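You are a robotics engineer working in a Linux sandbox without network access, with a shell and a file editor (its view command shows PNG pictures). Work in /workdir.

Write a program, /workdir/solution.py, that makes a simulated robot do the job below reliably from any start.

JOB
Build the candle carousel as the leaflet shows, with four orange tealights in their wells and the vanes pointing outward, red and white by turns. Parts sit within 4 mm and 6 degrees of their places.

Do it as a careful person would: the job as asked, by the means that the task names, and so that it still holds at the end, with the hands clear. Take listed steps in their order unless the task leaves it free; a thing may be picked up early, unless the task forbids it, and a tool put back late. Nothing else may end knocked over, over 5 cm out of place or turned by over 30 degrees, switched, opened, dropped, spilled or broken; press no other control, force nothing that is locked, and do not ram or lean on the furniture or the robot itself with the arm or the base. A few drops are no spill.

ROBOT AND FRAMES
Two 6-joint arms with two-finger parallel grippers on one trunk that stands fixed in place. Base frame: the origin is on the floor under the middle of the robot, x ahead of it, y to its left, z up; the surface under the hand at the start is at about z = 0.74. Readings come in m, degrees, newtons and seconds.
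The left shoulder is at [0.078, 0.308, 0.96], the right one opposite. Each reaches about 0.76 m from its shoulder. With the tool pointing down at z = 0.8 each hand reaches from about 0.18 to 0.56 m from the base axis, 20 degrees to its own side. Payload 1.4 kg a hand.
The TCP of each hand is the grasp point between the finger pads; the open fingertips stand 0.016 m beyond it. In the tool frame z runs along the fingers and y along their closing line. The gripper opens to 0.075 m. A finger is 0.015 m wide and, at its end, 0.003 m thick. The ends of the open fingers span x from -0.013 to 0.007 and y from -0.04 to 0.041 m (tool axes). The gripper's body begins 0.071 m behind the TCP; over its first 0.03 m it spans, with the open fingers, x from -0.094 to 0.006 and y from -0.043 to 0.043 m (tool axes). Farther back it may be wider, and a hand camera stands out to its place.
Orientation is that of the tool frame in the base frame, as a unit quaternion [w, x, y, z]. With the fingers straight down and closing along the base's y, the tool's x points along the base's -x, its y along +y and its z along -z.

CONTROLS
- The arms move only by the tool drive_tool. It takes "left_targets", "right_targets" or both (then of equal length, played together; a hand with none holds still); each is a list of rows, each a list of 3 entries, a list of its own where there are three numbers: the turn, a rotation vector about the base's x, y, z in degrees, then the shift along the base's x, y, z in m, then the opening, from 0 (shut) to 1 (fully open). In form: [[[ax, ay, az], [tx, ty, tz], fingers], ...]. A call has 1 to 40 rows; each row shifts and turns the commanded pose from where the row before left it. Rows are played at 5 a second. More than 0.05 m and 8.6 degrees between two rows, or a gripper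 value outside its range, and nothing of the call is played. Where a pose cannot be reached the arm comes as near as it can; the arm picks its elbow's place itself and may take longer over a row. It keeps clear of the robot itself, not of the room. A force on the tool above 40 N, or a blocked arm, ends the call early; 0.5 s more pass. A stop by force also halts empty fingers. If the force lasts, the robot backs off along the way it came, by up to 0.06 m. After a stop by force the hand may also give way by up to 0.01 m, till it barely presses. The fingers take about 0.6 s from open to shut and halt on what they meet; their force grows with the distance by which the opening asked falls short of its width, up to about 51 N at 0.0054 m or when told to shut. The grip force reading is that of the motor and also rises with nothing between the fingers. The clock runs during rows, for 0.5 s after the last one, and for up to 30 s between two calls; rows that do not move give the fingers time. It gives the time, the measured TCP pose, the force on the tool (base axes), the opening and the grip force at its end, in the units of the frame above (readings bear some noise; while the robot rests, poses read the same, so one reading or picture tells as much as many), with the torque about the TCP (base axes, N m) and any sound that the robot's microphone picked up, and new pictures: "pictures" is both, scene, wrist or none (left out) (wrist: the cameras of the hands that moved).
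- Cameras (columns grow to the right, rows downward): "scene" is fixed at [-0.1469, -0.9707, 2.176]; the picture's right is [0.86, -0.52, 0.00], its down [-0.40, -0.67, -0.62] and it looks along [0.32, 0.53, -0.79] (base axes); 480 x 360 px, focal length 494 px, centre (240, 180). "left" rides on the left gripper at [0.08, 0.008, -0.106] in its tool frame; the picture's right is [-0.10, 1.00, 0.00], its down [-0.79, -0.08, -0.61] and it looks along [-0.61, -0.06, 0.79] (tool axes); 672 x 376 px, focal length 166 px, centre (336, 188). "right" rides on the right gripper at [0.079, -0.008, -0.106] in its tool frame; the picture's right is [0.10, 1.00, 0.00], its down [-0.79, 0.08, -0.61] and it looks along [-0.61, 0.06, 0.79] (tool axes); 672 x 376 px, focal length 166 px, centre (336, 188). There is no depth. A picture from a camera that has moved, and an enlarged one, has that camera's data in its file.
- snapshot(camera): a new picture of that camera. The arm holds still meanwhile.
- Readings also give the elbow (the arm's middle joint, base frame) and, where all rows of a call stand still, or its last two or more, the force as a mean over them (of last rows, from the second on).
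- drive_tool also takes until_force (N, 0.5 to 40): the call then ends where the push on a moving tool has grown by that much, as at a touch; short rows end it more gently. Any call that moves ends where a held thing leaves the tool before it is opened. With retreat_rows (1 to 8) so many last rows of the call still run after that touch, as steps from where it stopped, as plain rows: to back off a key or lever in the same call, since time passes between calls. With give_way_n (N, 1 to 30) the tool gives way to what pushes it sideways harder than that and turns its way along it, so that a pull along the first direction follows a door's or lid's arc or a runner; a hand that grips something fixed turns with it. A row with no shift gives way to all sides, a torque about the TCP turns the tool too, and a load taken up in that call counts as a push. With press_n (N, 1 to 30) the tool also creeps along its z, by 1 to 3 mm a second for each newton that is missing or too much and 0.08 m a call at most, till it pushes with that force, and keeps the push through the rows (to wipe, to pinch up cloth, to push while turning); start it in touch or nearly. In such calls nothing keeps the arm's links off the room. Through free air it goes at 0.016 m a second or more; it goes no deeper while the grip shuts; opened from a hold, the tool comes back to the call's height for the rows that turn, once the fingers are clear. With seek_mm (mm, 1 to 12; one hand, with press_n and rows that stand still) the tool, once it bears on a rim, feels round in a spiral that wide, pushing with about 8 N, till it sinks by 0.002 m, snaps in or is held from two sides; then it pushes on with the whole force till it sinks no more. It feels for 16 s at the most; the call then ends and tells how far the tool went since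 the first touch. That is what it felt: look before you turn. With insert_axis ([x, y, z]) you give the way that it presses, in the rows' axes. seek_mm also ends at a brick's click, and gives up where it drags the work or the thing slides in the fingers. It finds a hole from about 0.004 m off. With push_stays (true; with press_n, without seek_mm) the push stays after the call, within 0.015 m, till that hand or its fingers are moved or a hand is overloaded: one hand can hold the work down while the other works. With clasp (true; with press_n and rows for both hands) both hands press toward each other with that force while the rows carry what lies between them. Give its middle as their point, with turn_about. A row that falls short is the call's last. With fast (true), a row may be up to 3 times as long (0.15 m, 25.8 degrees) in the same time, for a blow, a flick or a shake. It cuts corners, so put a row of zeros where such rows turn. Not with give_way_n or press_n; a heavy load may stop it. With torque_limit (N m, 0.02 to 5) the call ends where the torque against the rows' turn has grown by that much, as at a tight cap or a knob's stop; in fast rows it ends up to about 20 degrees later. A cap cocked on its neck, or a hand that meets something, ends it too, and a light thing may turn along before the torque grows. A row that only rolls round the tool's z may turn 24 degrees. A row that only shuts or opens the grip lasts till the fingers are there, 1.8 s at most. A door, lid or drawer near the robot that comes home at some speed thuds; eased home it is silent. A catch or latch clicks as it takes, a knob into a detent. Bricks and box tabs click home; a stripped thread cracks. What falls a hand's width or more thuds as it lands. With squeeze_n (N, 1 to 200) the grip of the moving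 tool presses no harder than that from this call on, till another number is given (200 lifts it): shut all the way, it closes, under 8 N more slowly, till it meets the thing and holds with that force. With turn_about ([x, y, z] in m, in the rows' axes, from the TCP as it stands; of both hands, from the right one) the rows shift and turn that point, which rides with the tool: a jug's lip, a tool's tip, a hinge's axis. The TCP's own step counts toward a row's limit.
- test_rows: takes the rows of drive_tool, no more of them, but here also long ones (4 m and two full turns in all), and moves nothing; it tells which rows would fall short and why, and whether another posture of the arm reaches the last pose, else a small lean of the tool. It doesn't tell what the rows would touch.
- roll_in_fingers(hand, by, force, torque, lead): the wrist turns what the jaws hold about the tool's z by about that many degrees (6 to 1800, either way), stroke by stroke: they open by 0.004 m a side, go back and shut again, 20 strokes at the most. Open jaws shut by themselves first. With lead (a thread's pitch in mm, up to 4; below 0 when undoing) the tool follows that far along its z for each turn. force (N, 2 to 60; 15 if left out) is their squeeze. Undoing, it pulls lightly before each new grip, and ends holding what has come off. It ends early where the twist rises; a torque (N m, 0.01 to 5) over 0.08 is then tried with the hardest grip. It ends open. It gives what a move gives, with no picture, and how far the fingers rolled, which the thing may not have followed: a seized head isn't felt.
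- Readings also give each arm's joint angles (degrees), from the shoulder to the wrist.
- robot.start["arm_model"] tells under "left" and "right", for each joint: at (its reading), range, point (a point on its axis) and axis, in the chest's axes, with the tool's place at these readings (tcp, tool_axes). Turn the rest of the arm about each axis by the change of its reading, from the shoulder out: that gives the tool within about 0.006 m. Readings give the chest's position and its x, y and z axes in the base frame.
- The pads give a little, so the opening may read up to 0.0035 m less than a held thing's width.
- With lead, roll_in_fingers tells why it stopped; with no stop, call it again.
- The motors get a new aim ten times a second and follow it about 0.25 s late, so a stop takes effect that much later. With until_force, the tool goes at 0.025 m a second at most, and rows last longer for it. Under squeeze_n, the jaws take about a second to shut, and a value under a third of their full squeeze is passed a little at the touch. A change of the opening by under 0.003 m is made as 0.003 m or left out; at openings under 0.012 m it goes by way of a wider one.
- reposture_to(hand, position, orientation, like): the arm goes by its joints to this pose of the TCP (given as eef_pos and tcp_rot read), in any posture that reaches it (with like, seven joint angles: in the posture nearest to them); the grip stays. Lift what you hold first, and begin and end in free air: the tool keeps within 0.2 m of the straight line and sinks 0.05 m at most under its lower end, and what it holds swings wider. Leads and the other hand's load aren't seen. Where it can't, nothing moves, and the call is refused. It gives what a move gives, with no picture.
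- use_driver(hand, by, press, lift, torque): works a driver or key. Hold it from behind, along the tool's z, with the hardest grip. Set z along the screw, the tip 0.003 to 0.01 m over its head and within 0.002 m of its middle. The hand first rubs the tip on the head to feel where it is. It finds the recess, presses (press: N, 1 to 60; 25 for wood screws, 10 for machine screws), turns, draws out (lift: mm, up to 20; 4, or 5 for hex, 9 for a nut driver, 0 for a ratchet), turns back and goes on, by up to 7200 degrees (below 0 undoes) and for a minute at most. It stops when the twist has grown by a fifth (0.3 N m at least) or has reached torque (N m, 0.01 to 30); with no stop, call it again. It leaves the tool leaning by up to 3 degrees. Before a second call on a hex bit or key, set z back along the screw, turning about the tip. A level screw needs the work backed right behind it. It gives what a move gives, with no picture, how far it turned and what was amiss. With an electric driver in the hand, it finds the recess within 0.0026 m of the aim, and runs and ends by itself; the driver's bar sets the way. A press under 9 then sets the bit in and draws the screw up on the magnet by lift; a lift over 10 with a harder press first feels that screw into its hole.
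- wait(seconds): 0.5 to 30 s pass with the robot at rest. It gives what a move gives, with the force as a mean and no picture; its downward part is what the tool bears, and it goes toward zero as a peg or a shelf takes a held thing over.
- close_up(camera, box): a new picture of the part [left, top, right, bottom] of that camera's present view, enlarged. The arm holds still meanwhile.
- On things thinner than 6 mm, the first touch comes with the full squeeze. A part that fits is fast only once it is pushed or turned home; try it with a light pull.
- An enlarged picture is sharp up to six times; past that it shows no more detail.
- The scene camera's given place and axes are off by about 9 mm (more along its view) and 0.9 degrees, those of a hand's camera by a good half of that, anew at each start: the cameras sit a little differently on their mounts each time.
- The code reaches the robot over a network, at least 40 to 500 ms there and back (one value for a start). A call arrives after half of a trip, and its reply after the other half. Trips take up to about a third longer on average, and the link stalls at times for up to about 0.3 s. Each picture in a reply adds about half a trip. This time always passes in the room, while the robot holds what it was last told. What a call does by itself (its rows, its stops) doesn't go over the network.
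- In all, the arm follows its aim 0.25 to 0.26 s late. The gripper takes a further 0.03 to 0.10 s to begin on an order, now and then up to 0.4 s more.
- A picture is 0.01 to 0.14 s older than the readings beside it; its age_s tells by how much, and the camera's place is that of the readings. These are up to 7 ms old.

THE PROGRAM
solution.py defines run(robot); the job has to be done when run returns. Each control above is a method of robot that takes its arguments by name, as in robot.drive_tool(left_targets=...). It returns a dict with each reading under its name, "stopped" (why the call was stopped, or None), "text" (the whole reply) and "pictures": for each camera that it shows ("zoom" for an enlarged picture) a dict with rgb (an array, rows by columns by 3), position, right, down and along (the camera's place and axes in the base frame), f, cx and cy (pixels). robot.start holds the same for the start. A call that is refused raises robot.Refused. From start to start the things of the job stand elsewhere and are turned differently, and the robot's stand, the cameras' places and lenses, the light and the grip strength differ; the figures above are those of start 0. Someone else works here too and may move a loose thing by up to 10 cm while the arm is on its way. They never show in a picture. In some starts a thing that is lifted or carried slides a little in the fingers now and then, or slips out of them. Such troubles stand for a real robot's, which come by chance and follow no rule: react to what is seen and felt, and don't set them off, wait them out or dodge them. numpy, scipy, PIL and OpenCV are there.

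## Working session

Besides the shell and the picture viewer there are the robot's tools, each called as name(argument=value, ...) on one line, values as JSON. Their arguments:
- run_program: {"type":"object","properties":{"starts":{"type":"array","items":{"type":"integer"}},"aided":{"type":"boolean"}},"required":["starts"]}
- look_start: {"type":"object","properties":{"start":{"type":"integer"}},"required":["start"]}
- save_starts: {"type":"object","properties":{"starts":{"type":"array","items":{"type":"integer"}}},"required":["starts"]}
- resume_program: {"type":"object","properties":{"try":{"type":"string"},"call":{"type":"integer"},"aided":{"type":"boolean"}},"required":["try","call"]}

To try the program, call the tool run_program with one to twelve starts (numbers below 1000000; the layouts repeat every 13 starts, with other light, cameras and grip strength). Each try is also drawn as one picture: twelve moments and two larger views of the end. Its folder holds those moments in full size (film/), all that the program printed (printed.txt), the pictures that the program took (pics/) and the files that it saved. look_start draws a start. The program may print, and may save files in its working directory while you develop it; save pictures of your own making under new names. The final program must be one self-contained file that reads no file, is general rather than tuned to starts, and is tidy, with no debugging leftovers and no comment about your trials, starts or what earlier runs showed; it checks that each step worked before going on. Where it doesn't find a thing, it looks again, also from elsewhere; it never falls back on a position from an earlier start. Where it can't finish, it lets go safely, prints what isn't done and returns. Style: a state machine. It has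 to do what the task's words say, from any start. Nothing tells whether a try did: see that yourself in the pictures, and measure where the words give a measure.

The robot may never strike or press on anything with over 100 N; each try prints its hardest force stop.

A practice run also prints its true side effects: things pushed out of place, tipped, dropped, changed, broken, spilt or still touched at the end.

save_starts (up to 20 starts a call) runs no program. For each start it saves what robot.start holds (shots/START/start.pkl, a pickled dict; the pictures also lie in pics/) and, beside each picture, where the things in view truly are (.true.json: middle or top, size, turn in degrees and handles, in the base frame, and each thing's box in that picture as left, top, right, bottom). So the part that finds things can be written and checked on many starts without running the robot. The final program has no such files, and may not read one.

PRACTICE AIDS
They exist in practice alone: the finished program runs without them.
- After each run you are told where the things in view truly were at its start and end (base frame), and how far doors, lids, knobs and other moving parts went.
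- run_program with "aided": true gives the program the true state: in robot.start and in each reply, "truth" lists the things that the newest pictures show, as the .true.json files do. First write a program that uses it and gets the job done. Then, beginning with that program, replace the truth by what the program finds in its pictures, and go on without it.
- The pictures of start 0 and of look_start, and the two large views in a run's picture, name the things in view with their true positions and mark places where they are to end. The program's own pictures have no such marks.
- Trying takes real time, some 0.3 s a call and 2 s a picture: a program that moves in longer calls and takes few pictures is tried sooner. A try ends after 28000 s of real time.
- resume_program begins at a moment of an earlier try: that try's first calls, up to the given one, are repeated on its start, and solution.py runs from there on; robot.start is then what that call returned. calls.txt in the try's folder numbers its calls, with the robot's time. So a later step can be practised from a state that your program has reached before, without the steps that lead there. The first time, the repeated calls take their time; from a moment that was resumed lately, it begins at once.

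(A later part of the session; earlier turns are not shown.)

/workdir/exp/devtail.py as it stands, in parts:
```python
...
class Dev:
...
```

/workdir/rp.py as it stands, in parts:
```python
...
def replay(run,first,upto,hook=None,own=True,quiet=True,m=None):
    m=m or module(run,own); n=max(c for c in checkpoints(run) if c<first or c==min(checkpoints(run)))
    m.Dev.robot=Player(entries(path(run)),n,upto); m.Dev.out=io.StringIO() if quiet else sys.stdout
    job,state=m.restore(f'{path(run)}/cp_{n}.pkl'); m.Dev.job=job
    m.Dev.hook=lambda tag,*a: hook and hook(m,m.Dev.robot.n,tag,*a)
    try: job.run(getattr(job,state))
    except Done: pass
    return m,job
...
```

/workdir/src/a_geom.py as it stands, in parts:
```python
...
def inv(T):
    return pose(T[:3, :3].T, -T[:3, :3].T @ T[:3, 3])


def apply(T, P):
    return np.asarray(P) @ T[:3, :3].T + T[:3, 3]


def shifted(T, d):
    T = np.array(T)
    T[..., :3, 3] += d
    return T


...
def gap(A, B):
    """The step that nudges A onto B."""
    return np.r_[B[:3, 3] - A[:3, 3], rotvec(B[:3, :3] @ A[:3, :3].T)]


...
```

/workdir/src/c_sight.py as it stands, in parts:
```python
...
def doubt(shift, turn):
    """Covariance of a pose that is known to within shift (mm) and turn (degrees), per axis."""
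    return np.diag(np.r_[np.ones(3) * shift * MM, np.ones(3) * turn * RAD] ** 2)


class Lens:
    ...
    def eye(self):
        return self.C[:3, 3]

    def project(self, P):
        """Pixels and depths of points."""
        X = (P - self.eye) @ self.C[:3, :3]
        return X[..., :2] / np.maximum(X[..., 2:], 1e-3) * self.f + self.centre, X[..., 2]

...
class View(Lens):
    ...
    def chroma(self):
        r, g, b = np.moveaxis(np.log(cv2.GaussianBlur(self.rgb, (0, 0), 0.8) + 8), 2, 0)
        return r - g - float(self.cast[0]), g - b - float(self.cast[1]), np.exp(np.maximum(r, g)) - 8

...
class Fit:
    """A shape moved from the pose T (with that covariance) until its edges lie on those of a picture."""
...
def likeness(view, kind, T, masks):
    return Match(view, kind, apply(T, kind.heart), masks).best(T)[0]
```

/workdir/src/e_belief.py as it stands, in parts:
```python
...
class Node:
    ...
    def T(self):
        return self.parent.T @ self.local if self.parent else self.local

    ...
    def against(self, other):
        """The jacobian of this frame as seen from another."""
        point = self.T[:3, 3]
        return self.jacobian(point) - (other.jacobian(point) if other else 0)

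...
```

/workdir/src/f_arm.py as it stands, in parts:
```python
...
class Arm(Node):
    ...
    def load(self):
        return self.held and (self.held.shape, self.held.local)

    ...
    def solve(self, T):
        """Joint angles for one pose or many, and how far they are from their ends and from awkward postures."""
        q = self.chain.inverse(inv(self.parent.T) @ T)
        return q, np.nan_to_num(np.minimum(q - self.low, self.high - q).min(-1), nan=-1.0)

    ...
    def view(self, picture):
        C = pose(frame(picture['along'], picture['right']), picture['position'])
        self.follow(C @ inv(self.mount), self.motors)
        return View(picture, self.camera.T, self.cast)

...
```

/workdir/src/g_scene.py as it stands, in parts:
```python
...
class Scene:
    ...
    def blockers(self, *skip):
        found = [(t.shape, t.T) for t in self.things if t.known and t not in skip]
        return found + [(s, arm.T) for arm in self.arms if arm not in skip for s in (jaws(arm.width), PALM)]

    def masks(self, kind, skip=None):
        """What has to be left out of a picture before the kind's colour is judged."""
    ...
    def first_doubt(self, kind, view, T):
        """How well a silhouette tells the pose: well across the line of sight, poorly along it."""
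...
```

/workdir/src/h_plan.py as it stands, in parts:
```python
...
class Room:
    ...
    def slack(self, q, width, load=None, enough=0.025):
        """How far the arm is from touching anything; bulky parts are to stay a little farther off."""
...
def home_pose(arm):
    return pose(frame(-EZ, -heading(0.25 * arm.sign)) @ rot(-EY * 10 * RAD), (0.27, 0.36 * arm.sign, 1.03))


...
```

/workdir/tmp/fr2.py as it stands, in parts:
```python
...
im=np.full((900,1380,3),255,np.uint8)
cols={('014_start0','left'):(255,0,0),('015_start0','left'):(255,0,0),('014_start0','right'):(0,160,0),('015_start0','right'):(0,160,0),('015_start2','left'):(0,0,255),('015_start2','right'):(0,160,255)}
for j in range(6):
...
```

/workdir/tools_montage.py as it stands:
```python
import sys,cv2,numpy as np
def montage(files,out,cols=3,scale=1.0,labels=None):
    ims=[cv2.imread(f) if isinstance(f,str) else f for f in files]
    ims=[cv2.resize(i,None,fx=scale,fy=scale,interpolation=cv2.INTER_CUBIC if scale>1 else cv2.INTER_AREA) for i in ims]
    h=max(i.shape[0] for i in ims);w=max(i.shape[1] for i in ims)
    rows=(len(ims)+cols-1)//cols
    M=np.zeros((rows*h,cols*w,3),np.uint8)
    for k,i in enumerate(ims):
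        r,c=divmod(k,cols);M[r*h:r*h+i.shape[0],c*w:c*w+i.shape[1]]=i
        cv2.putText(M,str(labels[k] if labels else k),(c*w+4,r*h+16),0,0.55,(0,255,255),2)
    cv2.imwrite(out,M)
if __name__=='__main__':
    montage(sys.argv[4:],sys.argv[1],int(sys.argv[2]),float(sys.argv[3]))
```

View /workdir/tmp/m.png

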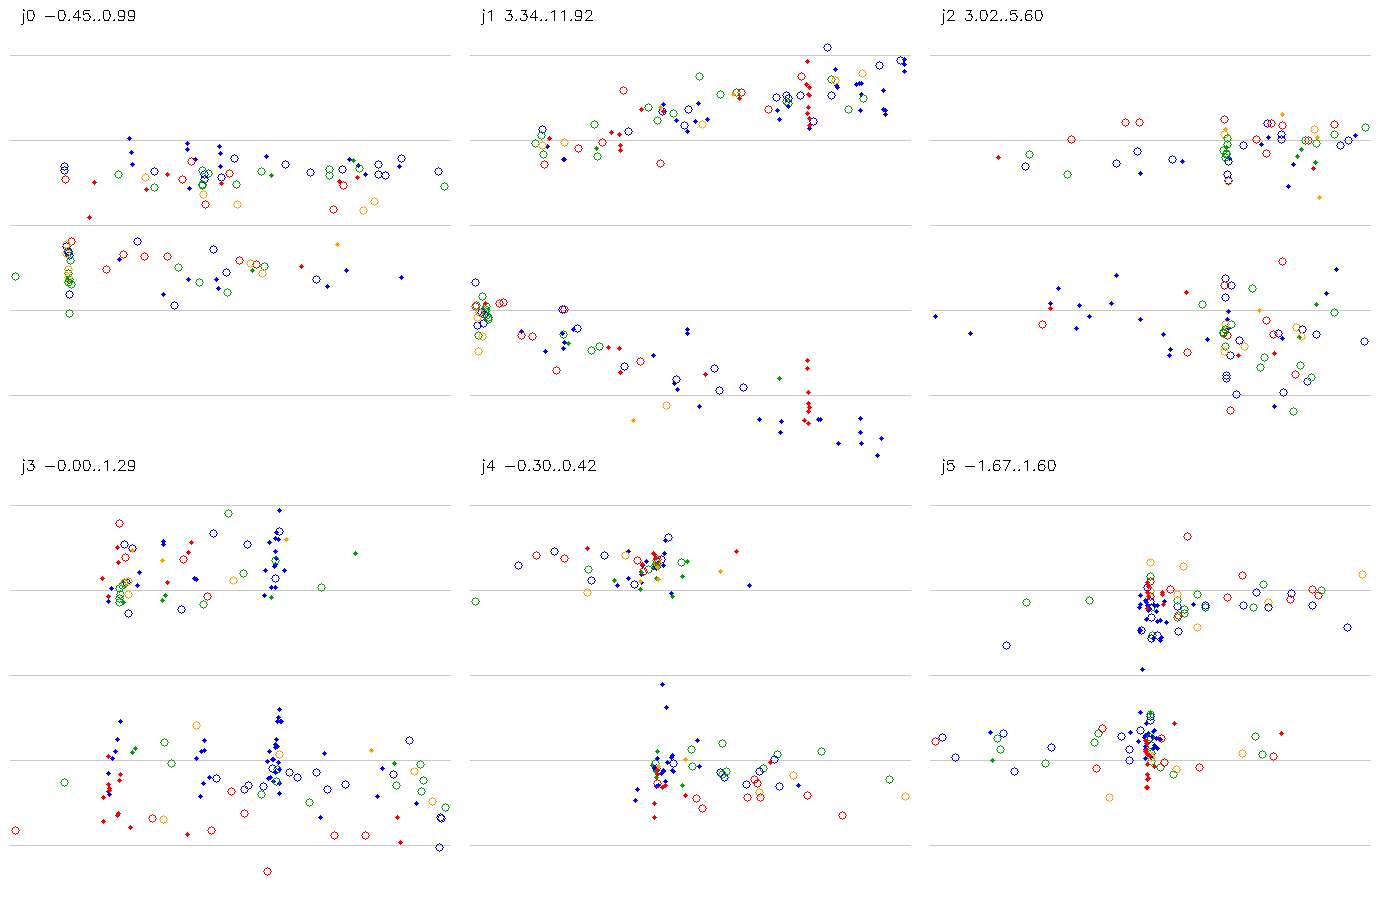

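```bash
cd /workdir && cat > tmp/fr3.py <<'E'
import pickle,numpy as np
np.set_printoptions(precision=2,suppress=True,linewidth=200)
D=pickle.load(open('/workdir/tmp/fr.pkl','rb')); R=np.pi/180
for d in D:
    if d['pace']<0.01 and d['run']!='014_start0' and d['side']=='left' and d['n']>70:
        print(d['run'][-1],d['n'],' '.join(f"{s/R:6.2f}" if w else '      ' for s,w in zip(d['step'],d['way'])),'|',' '.join(f"{s/R:6.2f}" if w else '      ' for s,w in zip(d['edge'],d['way'])),'|',d['miss']/R)
for j in range(6):
    for w in (1,-1):
        S=[d for d in D if d['way'][j]==w and (abs(d['step'][j])>1*R)]
        A=np.array([[1,abs(d['load'][j])] for d in S]); b=np.array([d['edge'][j]/R for d in S]); x=np.linalg.lstsq(A,b,rcond=None)[0]
        print(j,w,len(S),x,'mean',b.mean().round(2),'res',(A@x-b).std().round(2))
E
./py tmp/fr3.py; ls exp; sed -n 1,60p exp/e6.py | head -70
```

```text
0 76          2.41         -1.54          1.67 |          1.36         -0.99          0.45 | [ 0.01 -0.14 -0.21  0.32 -0.02  0.06]
0 77          0.27         -0.32               |          1.58         -0.90               | [ 0.01 -0.26 -0.    0.01  0.01  0.04]
0 78          0.27                       -0.24 |          1.30                       -0.76 | [ 0.01  0.2  -0.7   0.13  0.02 -0.11]
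0 79                        0.55               |                        1.01               | [ 0.03 -0.06  0.1   0.03  0.01  0.01]
0 80                                     -0.27 |                                     -0.76 | [ 0.03 -0.   -0.01  0.01 -0.01 -0.04]
0 83          0.80         -0.64          0.34 |          1.34         -1.16          0.41 | [-0.02  0.02 -0.09  0.26  0.03  0.06]
0 84                       -0.25          0.22 |                       -1.37          0.64 | [ 0.01  0.05 -0.13  0.29 -0.03 -0.21]
0 85                       -0.18               |                       -1.40               | [-0.    0.06 -0.09  0.12  0.02 -0.  ]
0 97         -1.19  -0.35   1.54               |         -2.71  -1.02   0.86               | [ 0.02  1.27 -0.39  0.16 -0.1   0.05]
2 73   0.07   1.84   0.38  -2.15   0.31   0.22 |   0.59   1.08   0.80  -1.25   1.42   0.95 | [-0.03 -0.04  0.36 -0.44 -0.04 -0.  ]
2 75   0.23   2.85         -3.02   0.24   0.15 |   0.60   0.87         -1.66   1.44   0.97 | [-0.02  0.2  -0.1   0.28 -0.03 -0.02]
2 76         -0.15         -0.14  -0.25        |         -1.74         -1.63  -1.51        | [-0.15  0.13  0.01  0.06  0.15  0.03]
2 77         -0.15                -0.22        |         -1.45                -1.68        | [ 0.07 -0.25  0.01 -0.01  0.22 -0.02]
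2 78          0.15                -0.20        |          1.07                -1.17        | [ 0.02 -0.14 -0.02  0.01 -0.44  0.02]
2 79          0.15                 0.41        |          0.93                 1.37        | [ 0.08  0.1  -0.    0.03  0.05 -0.03]
2 81         -1.85  -0.93   2.77               |         -1.45  -0.98   1.32               | [ 0.07 -0.08 -0.19  0.33 -0.02  0.05]
2 89          2.34         -0.72         -2.30 |          1.65         -1.34         -0.95 | [ 0.1  -0.27 -0.1   0.04  0.11 -0.03]
2 90          0.26                       -0.65 |          1.31                       -0.80 | [ 0.02  0.25 -0.07  0.06 -0.   -0.16]
2 91         -0.18                             |         -1.60                             | [ 0.02  0.13  0.01  0.   -0.01  0.01]
2 92         -0.15                       -0.31 |         -1.68                       -1.17 | [ 0.02  0.12 -0.01 -0.    0.    0.32]
2 93                                     -0.49 |                                     -0.77 | [-0.05  0.03 -0.01 -0.01 -0.   -0.31]
2 96          0.60         -0.50          1.20 |          1.93         -1.36          1.04 | [ 0.06 -0.54 -0.07  0.03  0.02 -0.07]
2 97          0.61                       -0.32 |          1.26                       -0.94 | [ 0.01  0.51  0.02  0.02 -0.    0.08]
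2 98         -0.55                       -0.22 |         -2.14                       -0.88 | [-0.03  0.5   0.01  0.   -0.01 -0.04]
2 99         -0.52                        0.29 |         -2.33                        1.09 | [ 0.08  0.34  0.03 -0.03 -0.01 -0.08]
2 100         -0.38                       -0.71 |         -2.19                       -0.90 | [ 0.01 -0.04 -0.05  0.07  0.02  0.01]
2 103          0.10                        0.81 |          1.39                        0.97 | [ 0.04  0.02 -0.04 -0.05 -0.02  0.09]
2 104          0.13                       -0.47 |          1.53                       -1.23 | [-0.   -0.14  0.02  0.   -0.01  0.33]
2 105          0.11                       -0.35 |          1.17                       -0.81 | [-0.09  0.32 -0.03  0.01  0.01 -0.32]
2 106         -0.24                        0.59 |         -1.97                        0.78 | [ 0.01 -0.23  0.01 -0.01 -0.02  0.22]
2 107                        0.13         -0.37 |                        1.13         -1.05 | [ 0.07  0.04 -0.06  0.29  0.01  0.15]
2 110                       -0.22               |                       -1.44               | [ 0.02  0.03 -0.01  0.09  0.02  0.07]
2 111         -0.12                             |         -2.10                             | [-0.01  0.06  0.04 -0.03  0.01 -0.  ]
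2 114                       -0.33               |                       -1.72               | [-0.03  0.08 -0.07  0.31  0.02  0.04]
2 115                       -0.25          0.51 |                       -1.29          0.92 | [ 0.03 -0.02 -0.01 -0.34 -0.03 -0.08]
2 116          0.39                       -0.22 |          1.62                       -1.21 | [ 0.07 -0.35 -0.   -0.   -0.    0.2 ]
2 117          0.37                       -0.76 |          1.52                       -1.32 | [ 0.02 -0.01 -0.01  0.02 -0.02  0.17]
2 118                                     -0.46 |                                     -1.32 | [ 0.04 -0.01 -0.01 -0.01  0.03  0.05]
2 126         -1.36  -0.36   1.71               |         -2.30  -0.79   0.93               | [-0.09  0.22 -0.57  0.29  0.11 -0.09]
0 1 53 [0.57 0.  ] mean 0.57 res 0.16
0 -1 45 [-0.51  0.  ] mean -0.51 res 0.2
1 1 68 [0.39 0.12] mean 1.33 res 0.18
1 -1 57 [-0.35 -0.2 ] mean -1.49 res 0.19
2 1 52 [0.36 0.12] mean 0.92 res 0.2
2 -1 53 [-0.82 -0.11] mean -1.35 res 0.4
3 1 52 [1.03 0.37] mean 1.21 res 0.28
3 -1 71 [-1.13 -0.2 ] mean -1.28 res 0.37
4 1 47 [ 1.27 -0.37] mean 1.25 res 0.15
4 -1 46 [-1.13 -0.49] mean -1.19 res 0.18
5 1 55 [   0.86 -136.03] mean 0.84 res 0.24
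5 -1 48 [  -0.78 -866.93] mean -0.86 res 0.19
arm0.py
devtail.py
e1.py
e2.py
e3.py
e4.py
e5.py
e6.py
e7.py
e8.py
log.py

def run(robot):
    robot = Logged(robot)
    R = Arm(robot, 'right')
    T = pose(rot(EZ * 20 * RAD) @ rot(-EY * 25 * RAD) @ frame(-EZ, -EX), [0.45, -0.15, 0.96])
    R.go(R.solve(T)); q0 = R.q.copy()
    def play(tag, offs):
        R.play([q0 + RAD * np.array(o, float) for o in offs])
        robot.note(tag, c=(R.qc - q0) / RAD, q=(R.q - q0) / RAD, F=R.reply['right_wrist_force'], M=R.reply['right_wrist_torque'])
    Z = np.zeros(6); E = np.eye(6)
    for i in range(6): play('zero', [Z] * 8)
    for i in range(6): play('wiggle', [Z + 0.1, Z] + [Z] * 8)
    for j in range(5):
        for s in (1, -1): play(f'j{j}', [E[j] * s * (0.8 if j in (1, 2) else 0.5 if j else 0.2)] * 9)
    for j in (2, 3):
        for i in range(16): play(f'stair{j}', [E[j] * (0.7 + 0.1 * i)])
        for i in range(4): play(f'hold{j}', [E[j] * 2.2])
        q0 = R.q.copy()
    for j in (2, 3):
        for i in range(12): play(f'pulse{j}', [E[j] * -(0.9 + 0.1 * i)] * 2 + [Z + E[j] * (R.q - q0)[j] / RAD])
        q0 = R.q.copy()
```

```bash
cd /workdir && for r in 009_start2 010_start2 011_start2; do echo == $r; ./py - $r <<'E'
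from dev import *
np.set_printoptions(precision=2,suppress=True,linewidth=200)
L=load('runs/'+sys.argv[1])
rows=[(n,name,k) for n,name,k,rep,tag in L if name.startswith('note')]
print(len(rows),sorted({r[1] for r in rows}))
if sys.argv[1].startswith('010'):
  for n,name,k in rows:
    if name[5:] in('zero','wiggle','stair2','stair3','hold2') and 'c' in k: print(name[5:],k['c'],k['q'],k['F'],k['M'])
E
done 2>&1 | cut -c1-170 | head -70; sed -n 1,40p exp/e7.py
```

```text
== 009_start2
84 ['note:track']
== 010_start2
74 ['note:dither1', 'note:dither2', 'note:down', 'note:ease', 'note:fast', 'note:mid', 'note:pre', 'note:slow', 'note:up', 'note:wait']
== 011_start2
86 ['note:hold2', 'note:hold3', 'note:j0', 'note:j1', 'note:j2', 'note:j3', 'note:j4', 'note:pulse2', 'note:pulse3', 'note:stair2', 'note:stair3', 'note:wiggle', 'note:ze

def run(robot):
    robot = Logged(robot)
    L, R = Arm(robot, 'left'), Arm(robot, 'right')
    for k, (p, yaw, pitch) in enumerate((((0.33, 0.25, 1.06), 0, 15), ((0.40, 0.30, 1.02), -55, 8))):
        for a, s in ((L, 1), (R, -1)):
            T = pose(rot(EZ * yaw * s * RAD) @ rot(-EY * pitch * RAD) @ frame(-EZ, -EX), np.array(p) * [1, s, 1])
            q = a.solve(T); a.go(q); a.go(q)
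        for a, s in ((L, 1), (R, -1)):
            robot.tag = f'wide{k}'; robot.snapshot(camera=a.side)
            robot.tag = f'mid{k}'; a.crop(336, 95, 2.2)
            if k == 0:
                robot.tag = 'tile'
                for x in (0.36, 0.55): a.zoom([x, 0.28 * s, 0.75], 3.6)
```

```bash
cd /workdir && ./py - <<'E' | cut -c1-150
from dev import *
np.set_printoptions(precision=2,suppress=True,linewidth=200)
L=load('runs/011_start2')
for n,name,k,rep,tag in L:
    if name[5:] in('wiggle','stair2','stair3','hold2') and 'c' in k: print(name[5:],k['c'][1:4],k['q'][1:4],k['F'],k['M'])
E
```

```text
wiggle [0. 0. 0.] [-0.11  0.04 -0.19] [0.2, 0.4, 0.8] [-0.02, 0.03, -0.01]
wiggle [0. 0. 0.] [-0.11  0.04 -0.19] [2.0, 1.6, 0.9] [-0.01, 0.02, 0.03]
wiggle [0. 0. 0.] [-0.1   0.05 -0.17] [2.5, 1.0, 2.8] [0.01, 0.02, 0.04]
wiggle [0. 0. 0.] [-0.11  0.1  -0.2 ] [2.7, 0.0, 2.0] [-0.04, 0.03, 0.04]
wiggle [0. 0. 0.] [-0.09  0.13 -0.21] [1.6, 0.2, 1.2] [-0.08, 0.06, 0.07]
wiggle [0. 0. 0.] [-0.1   0.13 -0.2 ] [0.3, 0.5, 1.2] [-0.01, 0.07, 0.05]
stair2 [0.  0.7 0. ] [-0.11  0.2  -0.12] [1.1, 0.9, 1.0] [-0.03, 0.0, 0.02]
stair2 [0.  0.8 0. ] [-0.1   0.2  -0.13] [2.4, 1.3, 2.0] [0.01, -0.04, 0.0]
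stair2 [0.  0.9 0. ] [-0.1   0.22 -0.12] [1.9, 0.9, 1.0] [-0.01, 0.06, 0.0]
stair2 [0. 1. 0.] [-0.13  0.48 -0.13] [3.4, 1.8, 2.2] [0.0, 0.02, 0.0]
stair2 [0.  1.1 0. ] [-0.12  0.49 -0.11] [3.8, 1.1, 3.6] [0.0, 0.04, -0.04]
stair2 [0.  1.2 0. ] [-0.09  0.71 -0.11] [5.1, 2.2, 2.6] [0.0, 0.0, 0.03]
stair2 [0.  1.3 0. ] [-0.08  0.72 -0.11] [2.5, 1.1, 1.1] [0.03, -0.05, 0.06]
stair2 [0.  1.4 0. ] [-0.08  0.73 -0.11] [2.3, 0.9, 1.9] [-0.01, 0.0, 0.02]
stair2 [0.  1.5 0. ] [-0.1   0.79 -0.14] [2.2, 0.3, 1.7] [-0.02, 0.0, 0.03]
stair2 [0.  1.6 0. ] [-0.09  0.8  -0.13] [4.5, 1.2, 3.7] [0.0, 0.03, 0.06]
stair2 [0.  1.7 0. ] [-0.08  1.03 -0.11] [2.8, 0.8, 3.0] [0.02, 0.0, 0.03]
stair2 [0.  1.8 0. ] [-0.08  1.05 -0.11] [2.6, 1.3, 1.1] [-0.03, 0.0, 0.0]
stair2 [0.  1.9 0. ] [-0.08  1.15 -0.11] [5.1, 2.1, 3.1] [-0.02, 0.0, -0.01]
stair2 [0. 2. 0.] [-0.12  1.38 -0.13] [4.9, 1.3, 2.9] [0.01, 0.04, 0.02]
stair2 [0.  2.1 0. ] [-0.12  1.39 -0.12] [3.8, 1.6, 2.3] [-0.01, 0.01, 0.04]
stair2 [0.  2.2 0. ] [-0.12  1.41 -0.11] [3.8, 1.8, 2.9] [0.0, 0.04, 0.02]
hold2 [0.  2.2 0. ] [-0.11  1.41 -0.11] [4.8, 1.9, 3.6] [-0.01, 0.05, 0.02]
hold2 [0.  2.2 0. ] [-0.1   1.42 -0.11] [4.9, 2.0, 2.8] [0.02, 0.04, 0.06]
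hold2 [0.  2.2 0. ] [-0.08  1.44 -0.12] [3.0, 1.4, 2.2] [-0.01, 0.0, 0.01]
hold2 [0.  2.2 0. ] [-0.1   1.49 -0.15] [3.3, 0.4, 2.6] [0.0, 0.0, 0.0]
stair3 [0.  0.  0.7] [-0.    0.    0.03] [-0.4, -0.7, -1.4] [0.05, -0.05, -0.02]
stair3 [0.  0.  0.8] [-0.    0.    0.03] [0.5, 0.0, -0.3] [0.07, -0.09, -0.01]
stair3 [0.  0.  0.9] [ 0.01 -0.04  0.05] [0.4, -0.3, -1.2] [0.06, -0.1, -0.02]
stair3 [0. 0. 1.] [-0.01 -0.    0.03] [0.5, 0.2, 0.9] [0.04, -0.07, 0.0]
stair3 [0.  0.  1.1] [-0.02  0.01  0.04] [1.8, 1.0, 0.8] [0.01, -0.03, 0.02]
stair3 [0.  0.  1.2] [-0.01  0.02  0.04] [0.2, -0.1, -0.6] [0.05, -0.13, -0.01]
stair3 [0.  0.  1.3] [-0.01  0.02  0.04] [0.5, 0.5, -0.2] [0.06, -0.07, 0.01]
stair3 [0.  0.  1.4] [-0.01  0.03  0.36] [-1.5, -0.2, -0.8] [0.05, -0.09, -0.01]
stair3 [0.  0.  1.5] [-0.    0.01  0.52] [-0.6, -0.4, -0.9] [0.03, -0.11, 0.0]
stair3 [0.  0.  1.6] [0.   0.   0.52] [-2.0, -0.2, 0.2] [0.02, -0.12, 0.01]
stair3 [0.  0.  1.7] [-0.02 -0.    0.53] [1.1, -0.9, 0.0] [0.05, -0.1, 0.01]
stair3 [0.  0.  1.8] [-0.02  0.    0.53] [2.7, 0.4, 1.5] [0.03, -0.09, -0.01]
stair3 [0.  0.  1.9] [-0.02  0.03  0.65] [-0.3, 0.5, -0.4] [0.05, -0.11, -0.01]
stair3 [0. 0. 2.] [-0.01  0.01  0.74] [0.6, -0.6, -1.7] [0.06, -0.12, -0.04]
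stair3 [0.  0.  2.1] [-0.01 -0.01  0.81] [0.6, -0.5, -0.2] [0.06, -0.09, -0.01]
stair3 [0.  0.  2.2] [-0.02  0.    0.82] [1.5, 0.7, 0.0] [0.05, -0.11, -0.01]
```

```bash
cd /workdir && cat > tmp/g6.py <<'E'
import rp,numpy as np
m,job=rp.replay('015_start0',99,99)
sc=job.scene; a=sc.arms[1]; r=job.room(a); q=a.solve(m.home_pose(a))[0]
print(a.q/m.RAD, [round(r.slack(a.q+(q-a.q)*s,a.width)*1e3,1) for s in np.linspace(0,1,21)], a.T[:3,3])
for h in (0.02,0.05,0.1): 
    qq,room=a.solve(m.shifted(a.T,h*m.EZ)); print(h,room/m.RAD,r.slack(qq,a.width))
E
./py tmp/g6.py; grep -E '^(8[6-9]|9[45]|10[12]) ' runs/015_start2/notes.txt | grep -v -E 'move|steer' | cut -c1-150;  ./py rp.py 015_start2 87,88,101,102,131,65
```

```text
SETBACK 99 no free way for the right arm
[ 39.1    7.32 154.74 -39.41  68.91 -28.28] [np.float64(13.5), np.float64(6.7), np.float64(-2.9), np.float64(-15.9), np.float64(-11.7), np.float64(-8.1), np.float64(-5.0), np.float64(-2.2), np.float64(0.3), np.float64(6.8), np.float64(6.1), np.float64(11.4), np.float64(17.5), 25.0, 25.0, 25.0, 25.0, 25.0, 25.0, 25.0, 25.0] [ 0.32 -0.04  0.85]
0.02 7.243289787608501 0.00867094647833044
0.05 10.476897458395056 0.005101655732995558
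0.1 17.734061556547243 -0.006751214431473475
87 measure right tealight ok sup 1.00 shown 0.56 sur 3.9 r 0.20 [-2.73  0.66  2.03 -0.03  0.39  0.08]
87 measure right base ok sup 0.99 shown 1.05 sur 12.3 r 0.18 [ 1.58 -1.84 -0.41 -0.25 -0.59 -0.3 ]
88 measure left tealight NO sup 0.41 shown 0.69 sur -1.0 r 0.14 [ 0.1  -0.05 -0.16  0.1  -0.01  0.  ]
88 track tealight 1.0 1.0 [ 0.88 -0.71 -1.29  0.42  0.08  0.38]
88 measure left base ok sup 1.00 shown 0.82 sur 1.5 r 0.22 [-0.35  0.33  0.36 -0.07  0.04  0.05]
94 measure right tealight ok sup 1.00 shown 0.49 sur 6.3 r 0.21 [-1.81  1.76  2.76 -0.4   0.07 -0.07]
94 measure right base ok sup 0.86 shown 0.63 sur 1.9 r 0.18 [-0.14  0.14 -0.08 -0.09 -0.1  -0.15]
95 measure left tealight NO sup 0.61 shown 0.69 sur -1.0 r 0.14 [ 0.04 -0.11 -0.14 -0.01  0.11 -0.07]
95 track tealight 1.0 1.0 [ 0.93 -0.94 -1.34 -0.23 -0.35  0.54]
95 measure left base ok sup 1.00 shown 0.55 sur 4.6 r 0.21 [-0.68  0.2  -0.1   0.02  0.04  0.04]
101 measure right tealight NO sup 0.10 shown 0.56 sur -1.0 r 0.21 [ 0.03 -0.08 -0.21  0.04  0.06  0.01]
101 track tealight 1.0 1.0 [-0.79 -0.03  3.97 -0.53  0.49  1.72]
101 measure right base ok sup 0.90 shown 0.59 sur 3.7 r 0.18 [ 0.1   0.14  0.13 -0.04 -0.14 -0.22]
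102 measure left tealight NO sup 0.64 shown 0.69 sur -1.0 r 0.14 [-0.47  0.36 -0.8  -0.13 -0.14  0.74]
102 track tealight 1.0 1.0 [ 0.45 -0.49 -2.02 -0.12 -0.78 -1.85]
102 measure left base ok sup 0.99 shown 0.50 sur 7.6 r 0.21 [-0.95 -0.13 -0.05  0.08  0.05 -0.03]
SETBACK 131 the tealight is not where it was
```

View /workdir/tmp/m.png

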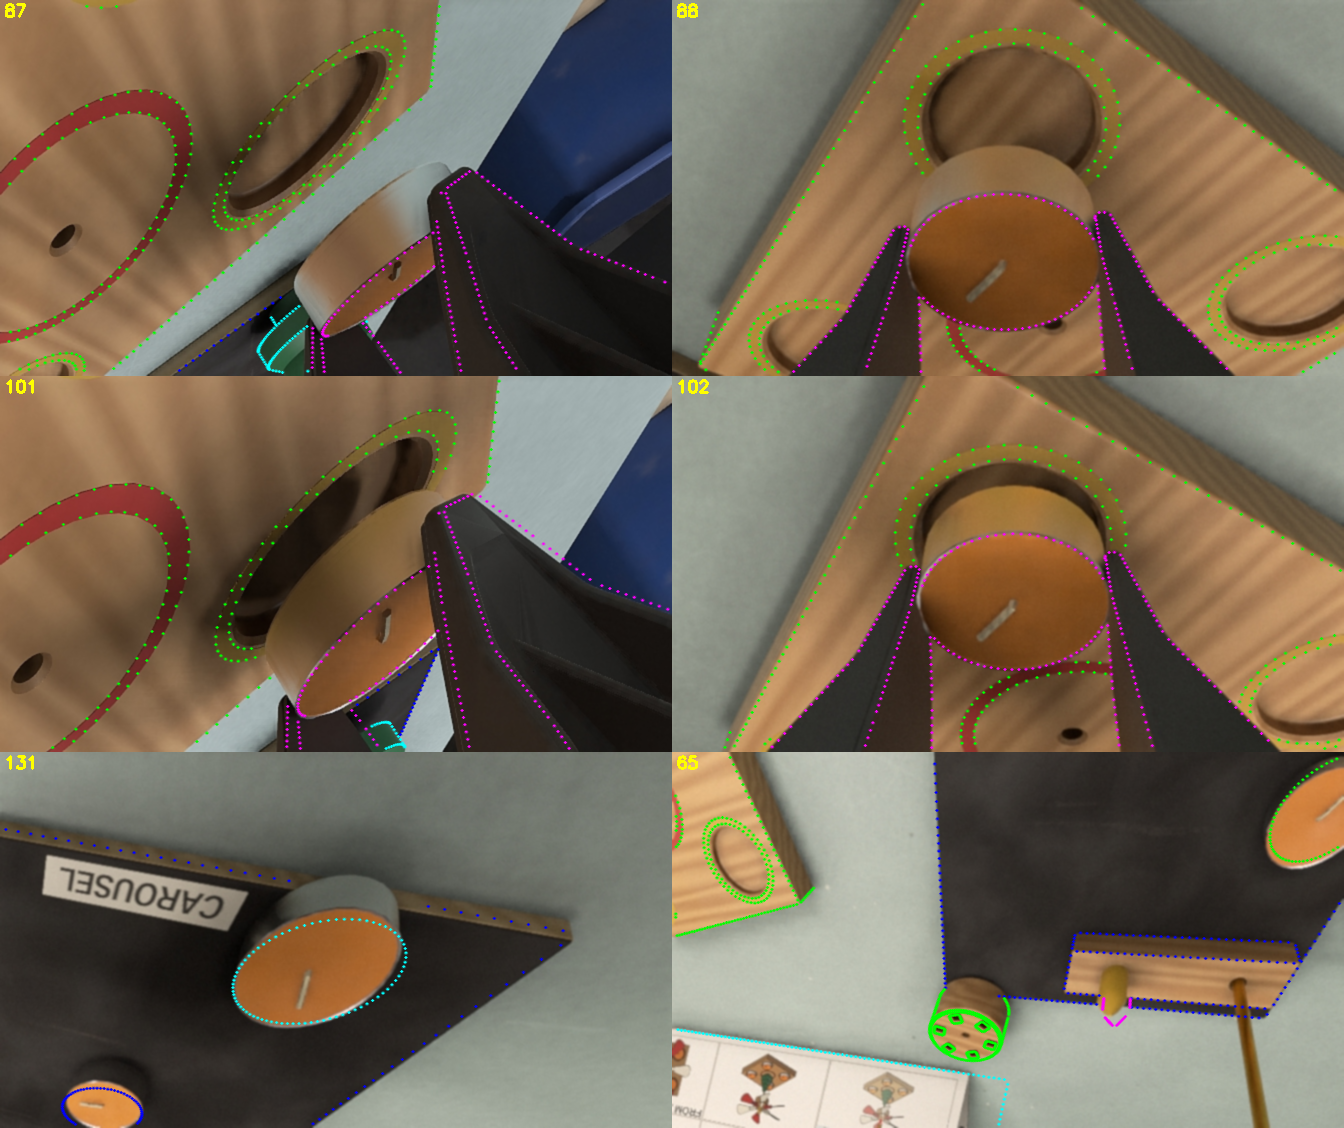

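```bash
cd /workdir && cat > tmp/g7.py <<'E'
import rp,sys,numpy as np
np.set_printoptions(precision=2,suppress=True,linewidth=200)
def hook(m,n,tag,*a):
    sc=m.Dev.job.scene; U=m._U
    if tag=='before' and n in(86,87,88,94,95) and a[0].kind is m.TEALIGHT:
        L=sys._getframe(3).f_locals; view,arm,node=L['view'],L['arm'],a[0]
        A=np.kron(np.eye(2),view.C[:3,:3].T); H=A@node.against(arm.camera)
        print(n,arm.side,'local',node.local[:3,3]*1e3,'sd cam',np.sqrt(np.diag(H@sc.belief.P@H.T))/U,'f',view.f)
        print('   in cam',m.apply(m.inv(view.C),node.middle)*1e3)
        for d in (m.doubt(0.25,0.3),m.doubt(1,1),m.doubt(3,3)):
            f=m.Fit(view,node.shape,node.T,d,sc.blockers(node)); print('   ',round(f.support,2),A@m.gap(node.T,f.T)/U)
    if tag=='inspect' and n==131:
        L=sys._getframe(3).f_locals; view,thing=L['view'],L['thing']
        for T in L['guesses']:
            f=m.Fit(view,thing.shape,T,sc.first_doubt(thing.kind,view,T),sc.blockers(thing)); print(f.support,m.likeness(view,thing.kind,f.T,sc.masks(thing.kind,thing)))
        u,v=view.project(thing.middle+(0.008,0,0.007))[0].astype(int); print(view.rgb[v,u],[c[v,u] for c in view.chroma()],view.cast)
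rp.replay('015_start2',86,131,hook)
E
./py tmp/g7.py
```

```text
87 right local [ 0.11 -0.14 25.81] sd cam [1.81 1.9  1.15 0.76 1.15 0.55] f 604.9
   in cam [ 85.65 -97.02 150.51]
    0.04 [ 0.01  0.05  0.02 -0.    0.   -0.01]
    0.11 [-0.77  0.03  0.38  0.12 -0.06  0.29]
    1.0 [ 3.05  0.72 -1.14  0.3  -0.16  0.26]
88 left local [ 1.34 -0.04 24.  ] sd cam [0.08 0.08 0.45 0.32 0.95 0.89] f 708.3
   in cam [ -0.84 -11.9  140.54]
    0.24 [ 0.03 -0.04  0.03  0.04  0.    0.  ]
    0.83 [ 0.03 -0.1   0.5   0.24  0.07  0.08]
    1.0 [ 0.03 -0.27  2.36  0.44  0.12  0.13]
94 right local [-0.32 -0.19 26.74] sd cam [1.56 0.9  0.63 1.6  2.86 0.54] f 754.4
   in cam [  78.8  -114.32  152.99]
    0.04 [ 0.    0.01  0.    0.   -0.   -0.  ]
    0.09 [-0.    0.43  0.25  0.07 -0.03  0.12]
    1.0 [ 3.58  1.14  1.06  0.42 -0.21  0.19]
95 left local [ 1.53  0.   23.86] sd cam [0.09 0.09 0.49 0.36 2.41 2.21] f 703.5
   in cam [ -0.82 -11.93 140.32]
    0.47 [-0.07 -0.01  0.02  0.05 -0.02 -0.02]
    0.69 [-0.07 -0.03  0.5  -0.03 -0.14 -0.15]
    1.0 [-0.01 -0.13  2.69 -0.25 -0.   -0.  ]
1.0 0.23033985495567322
[162.95  97.95  46.06] [np.float32(0.43505025), np.float32(0.65550786), np.float32(163.05772)] [0.04 0.01]
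SETBACK 131 the tealight is not where it was
```

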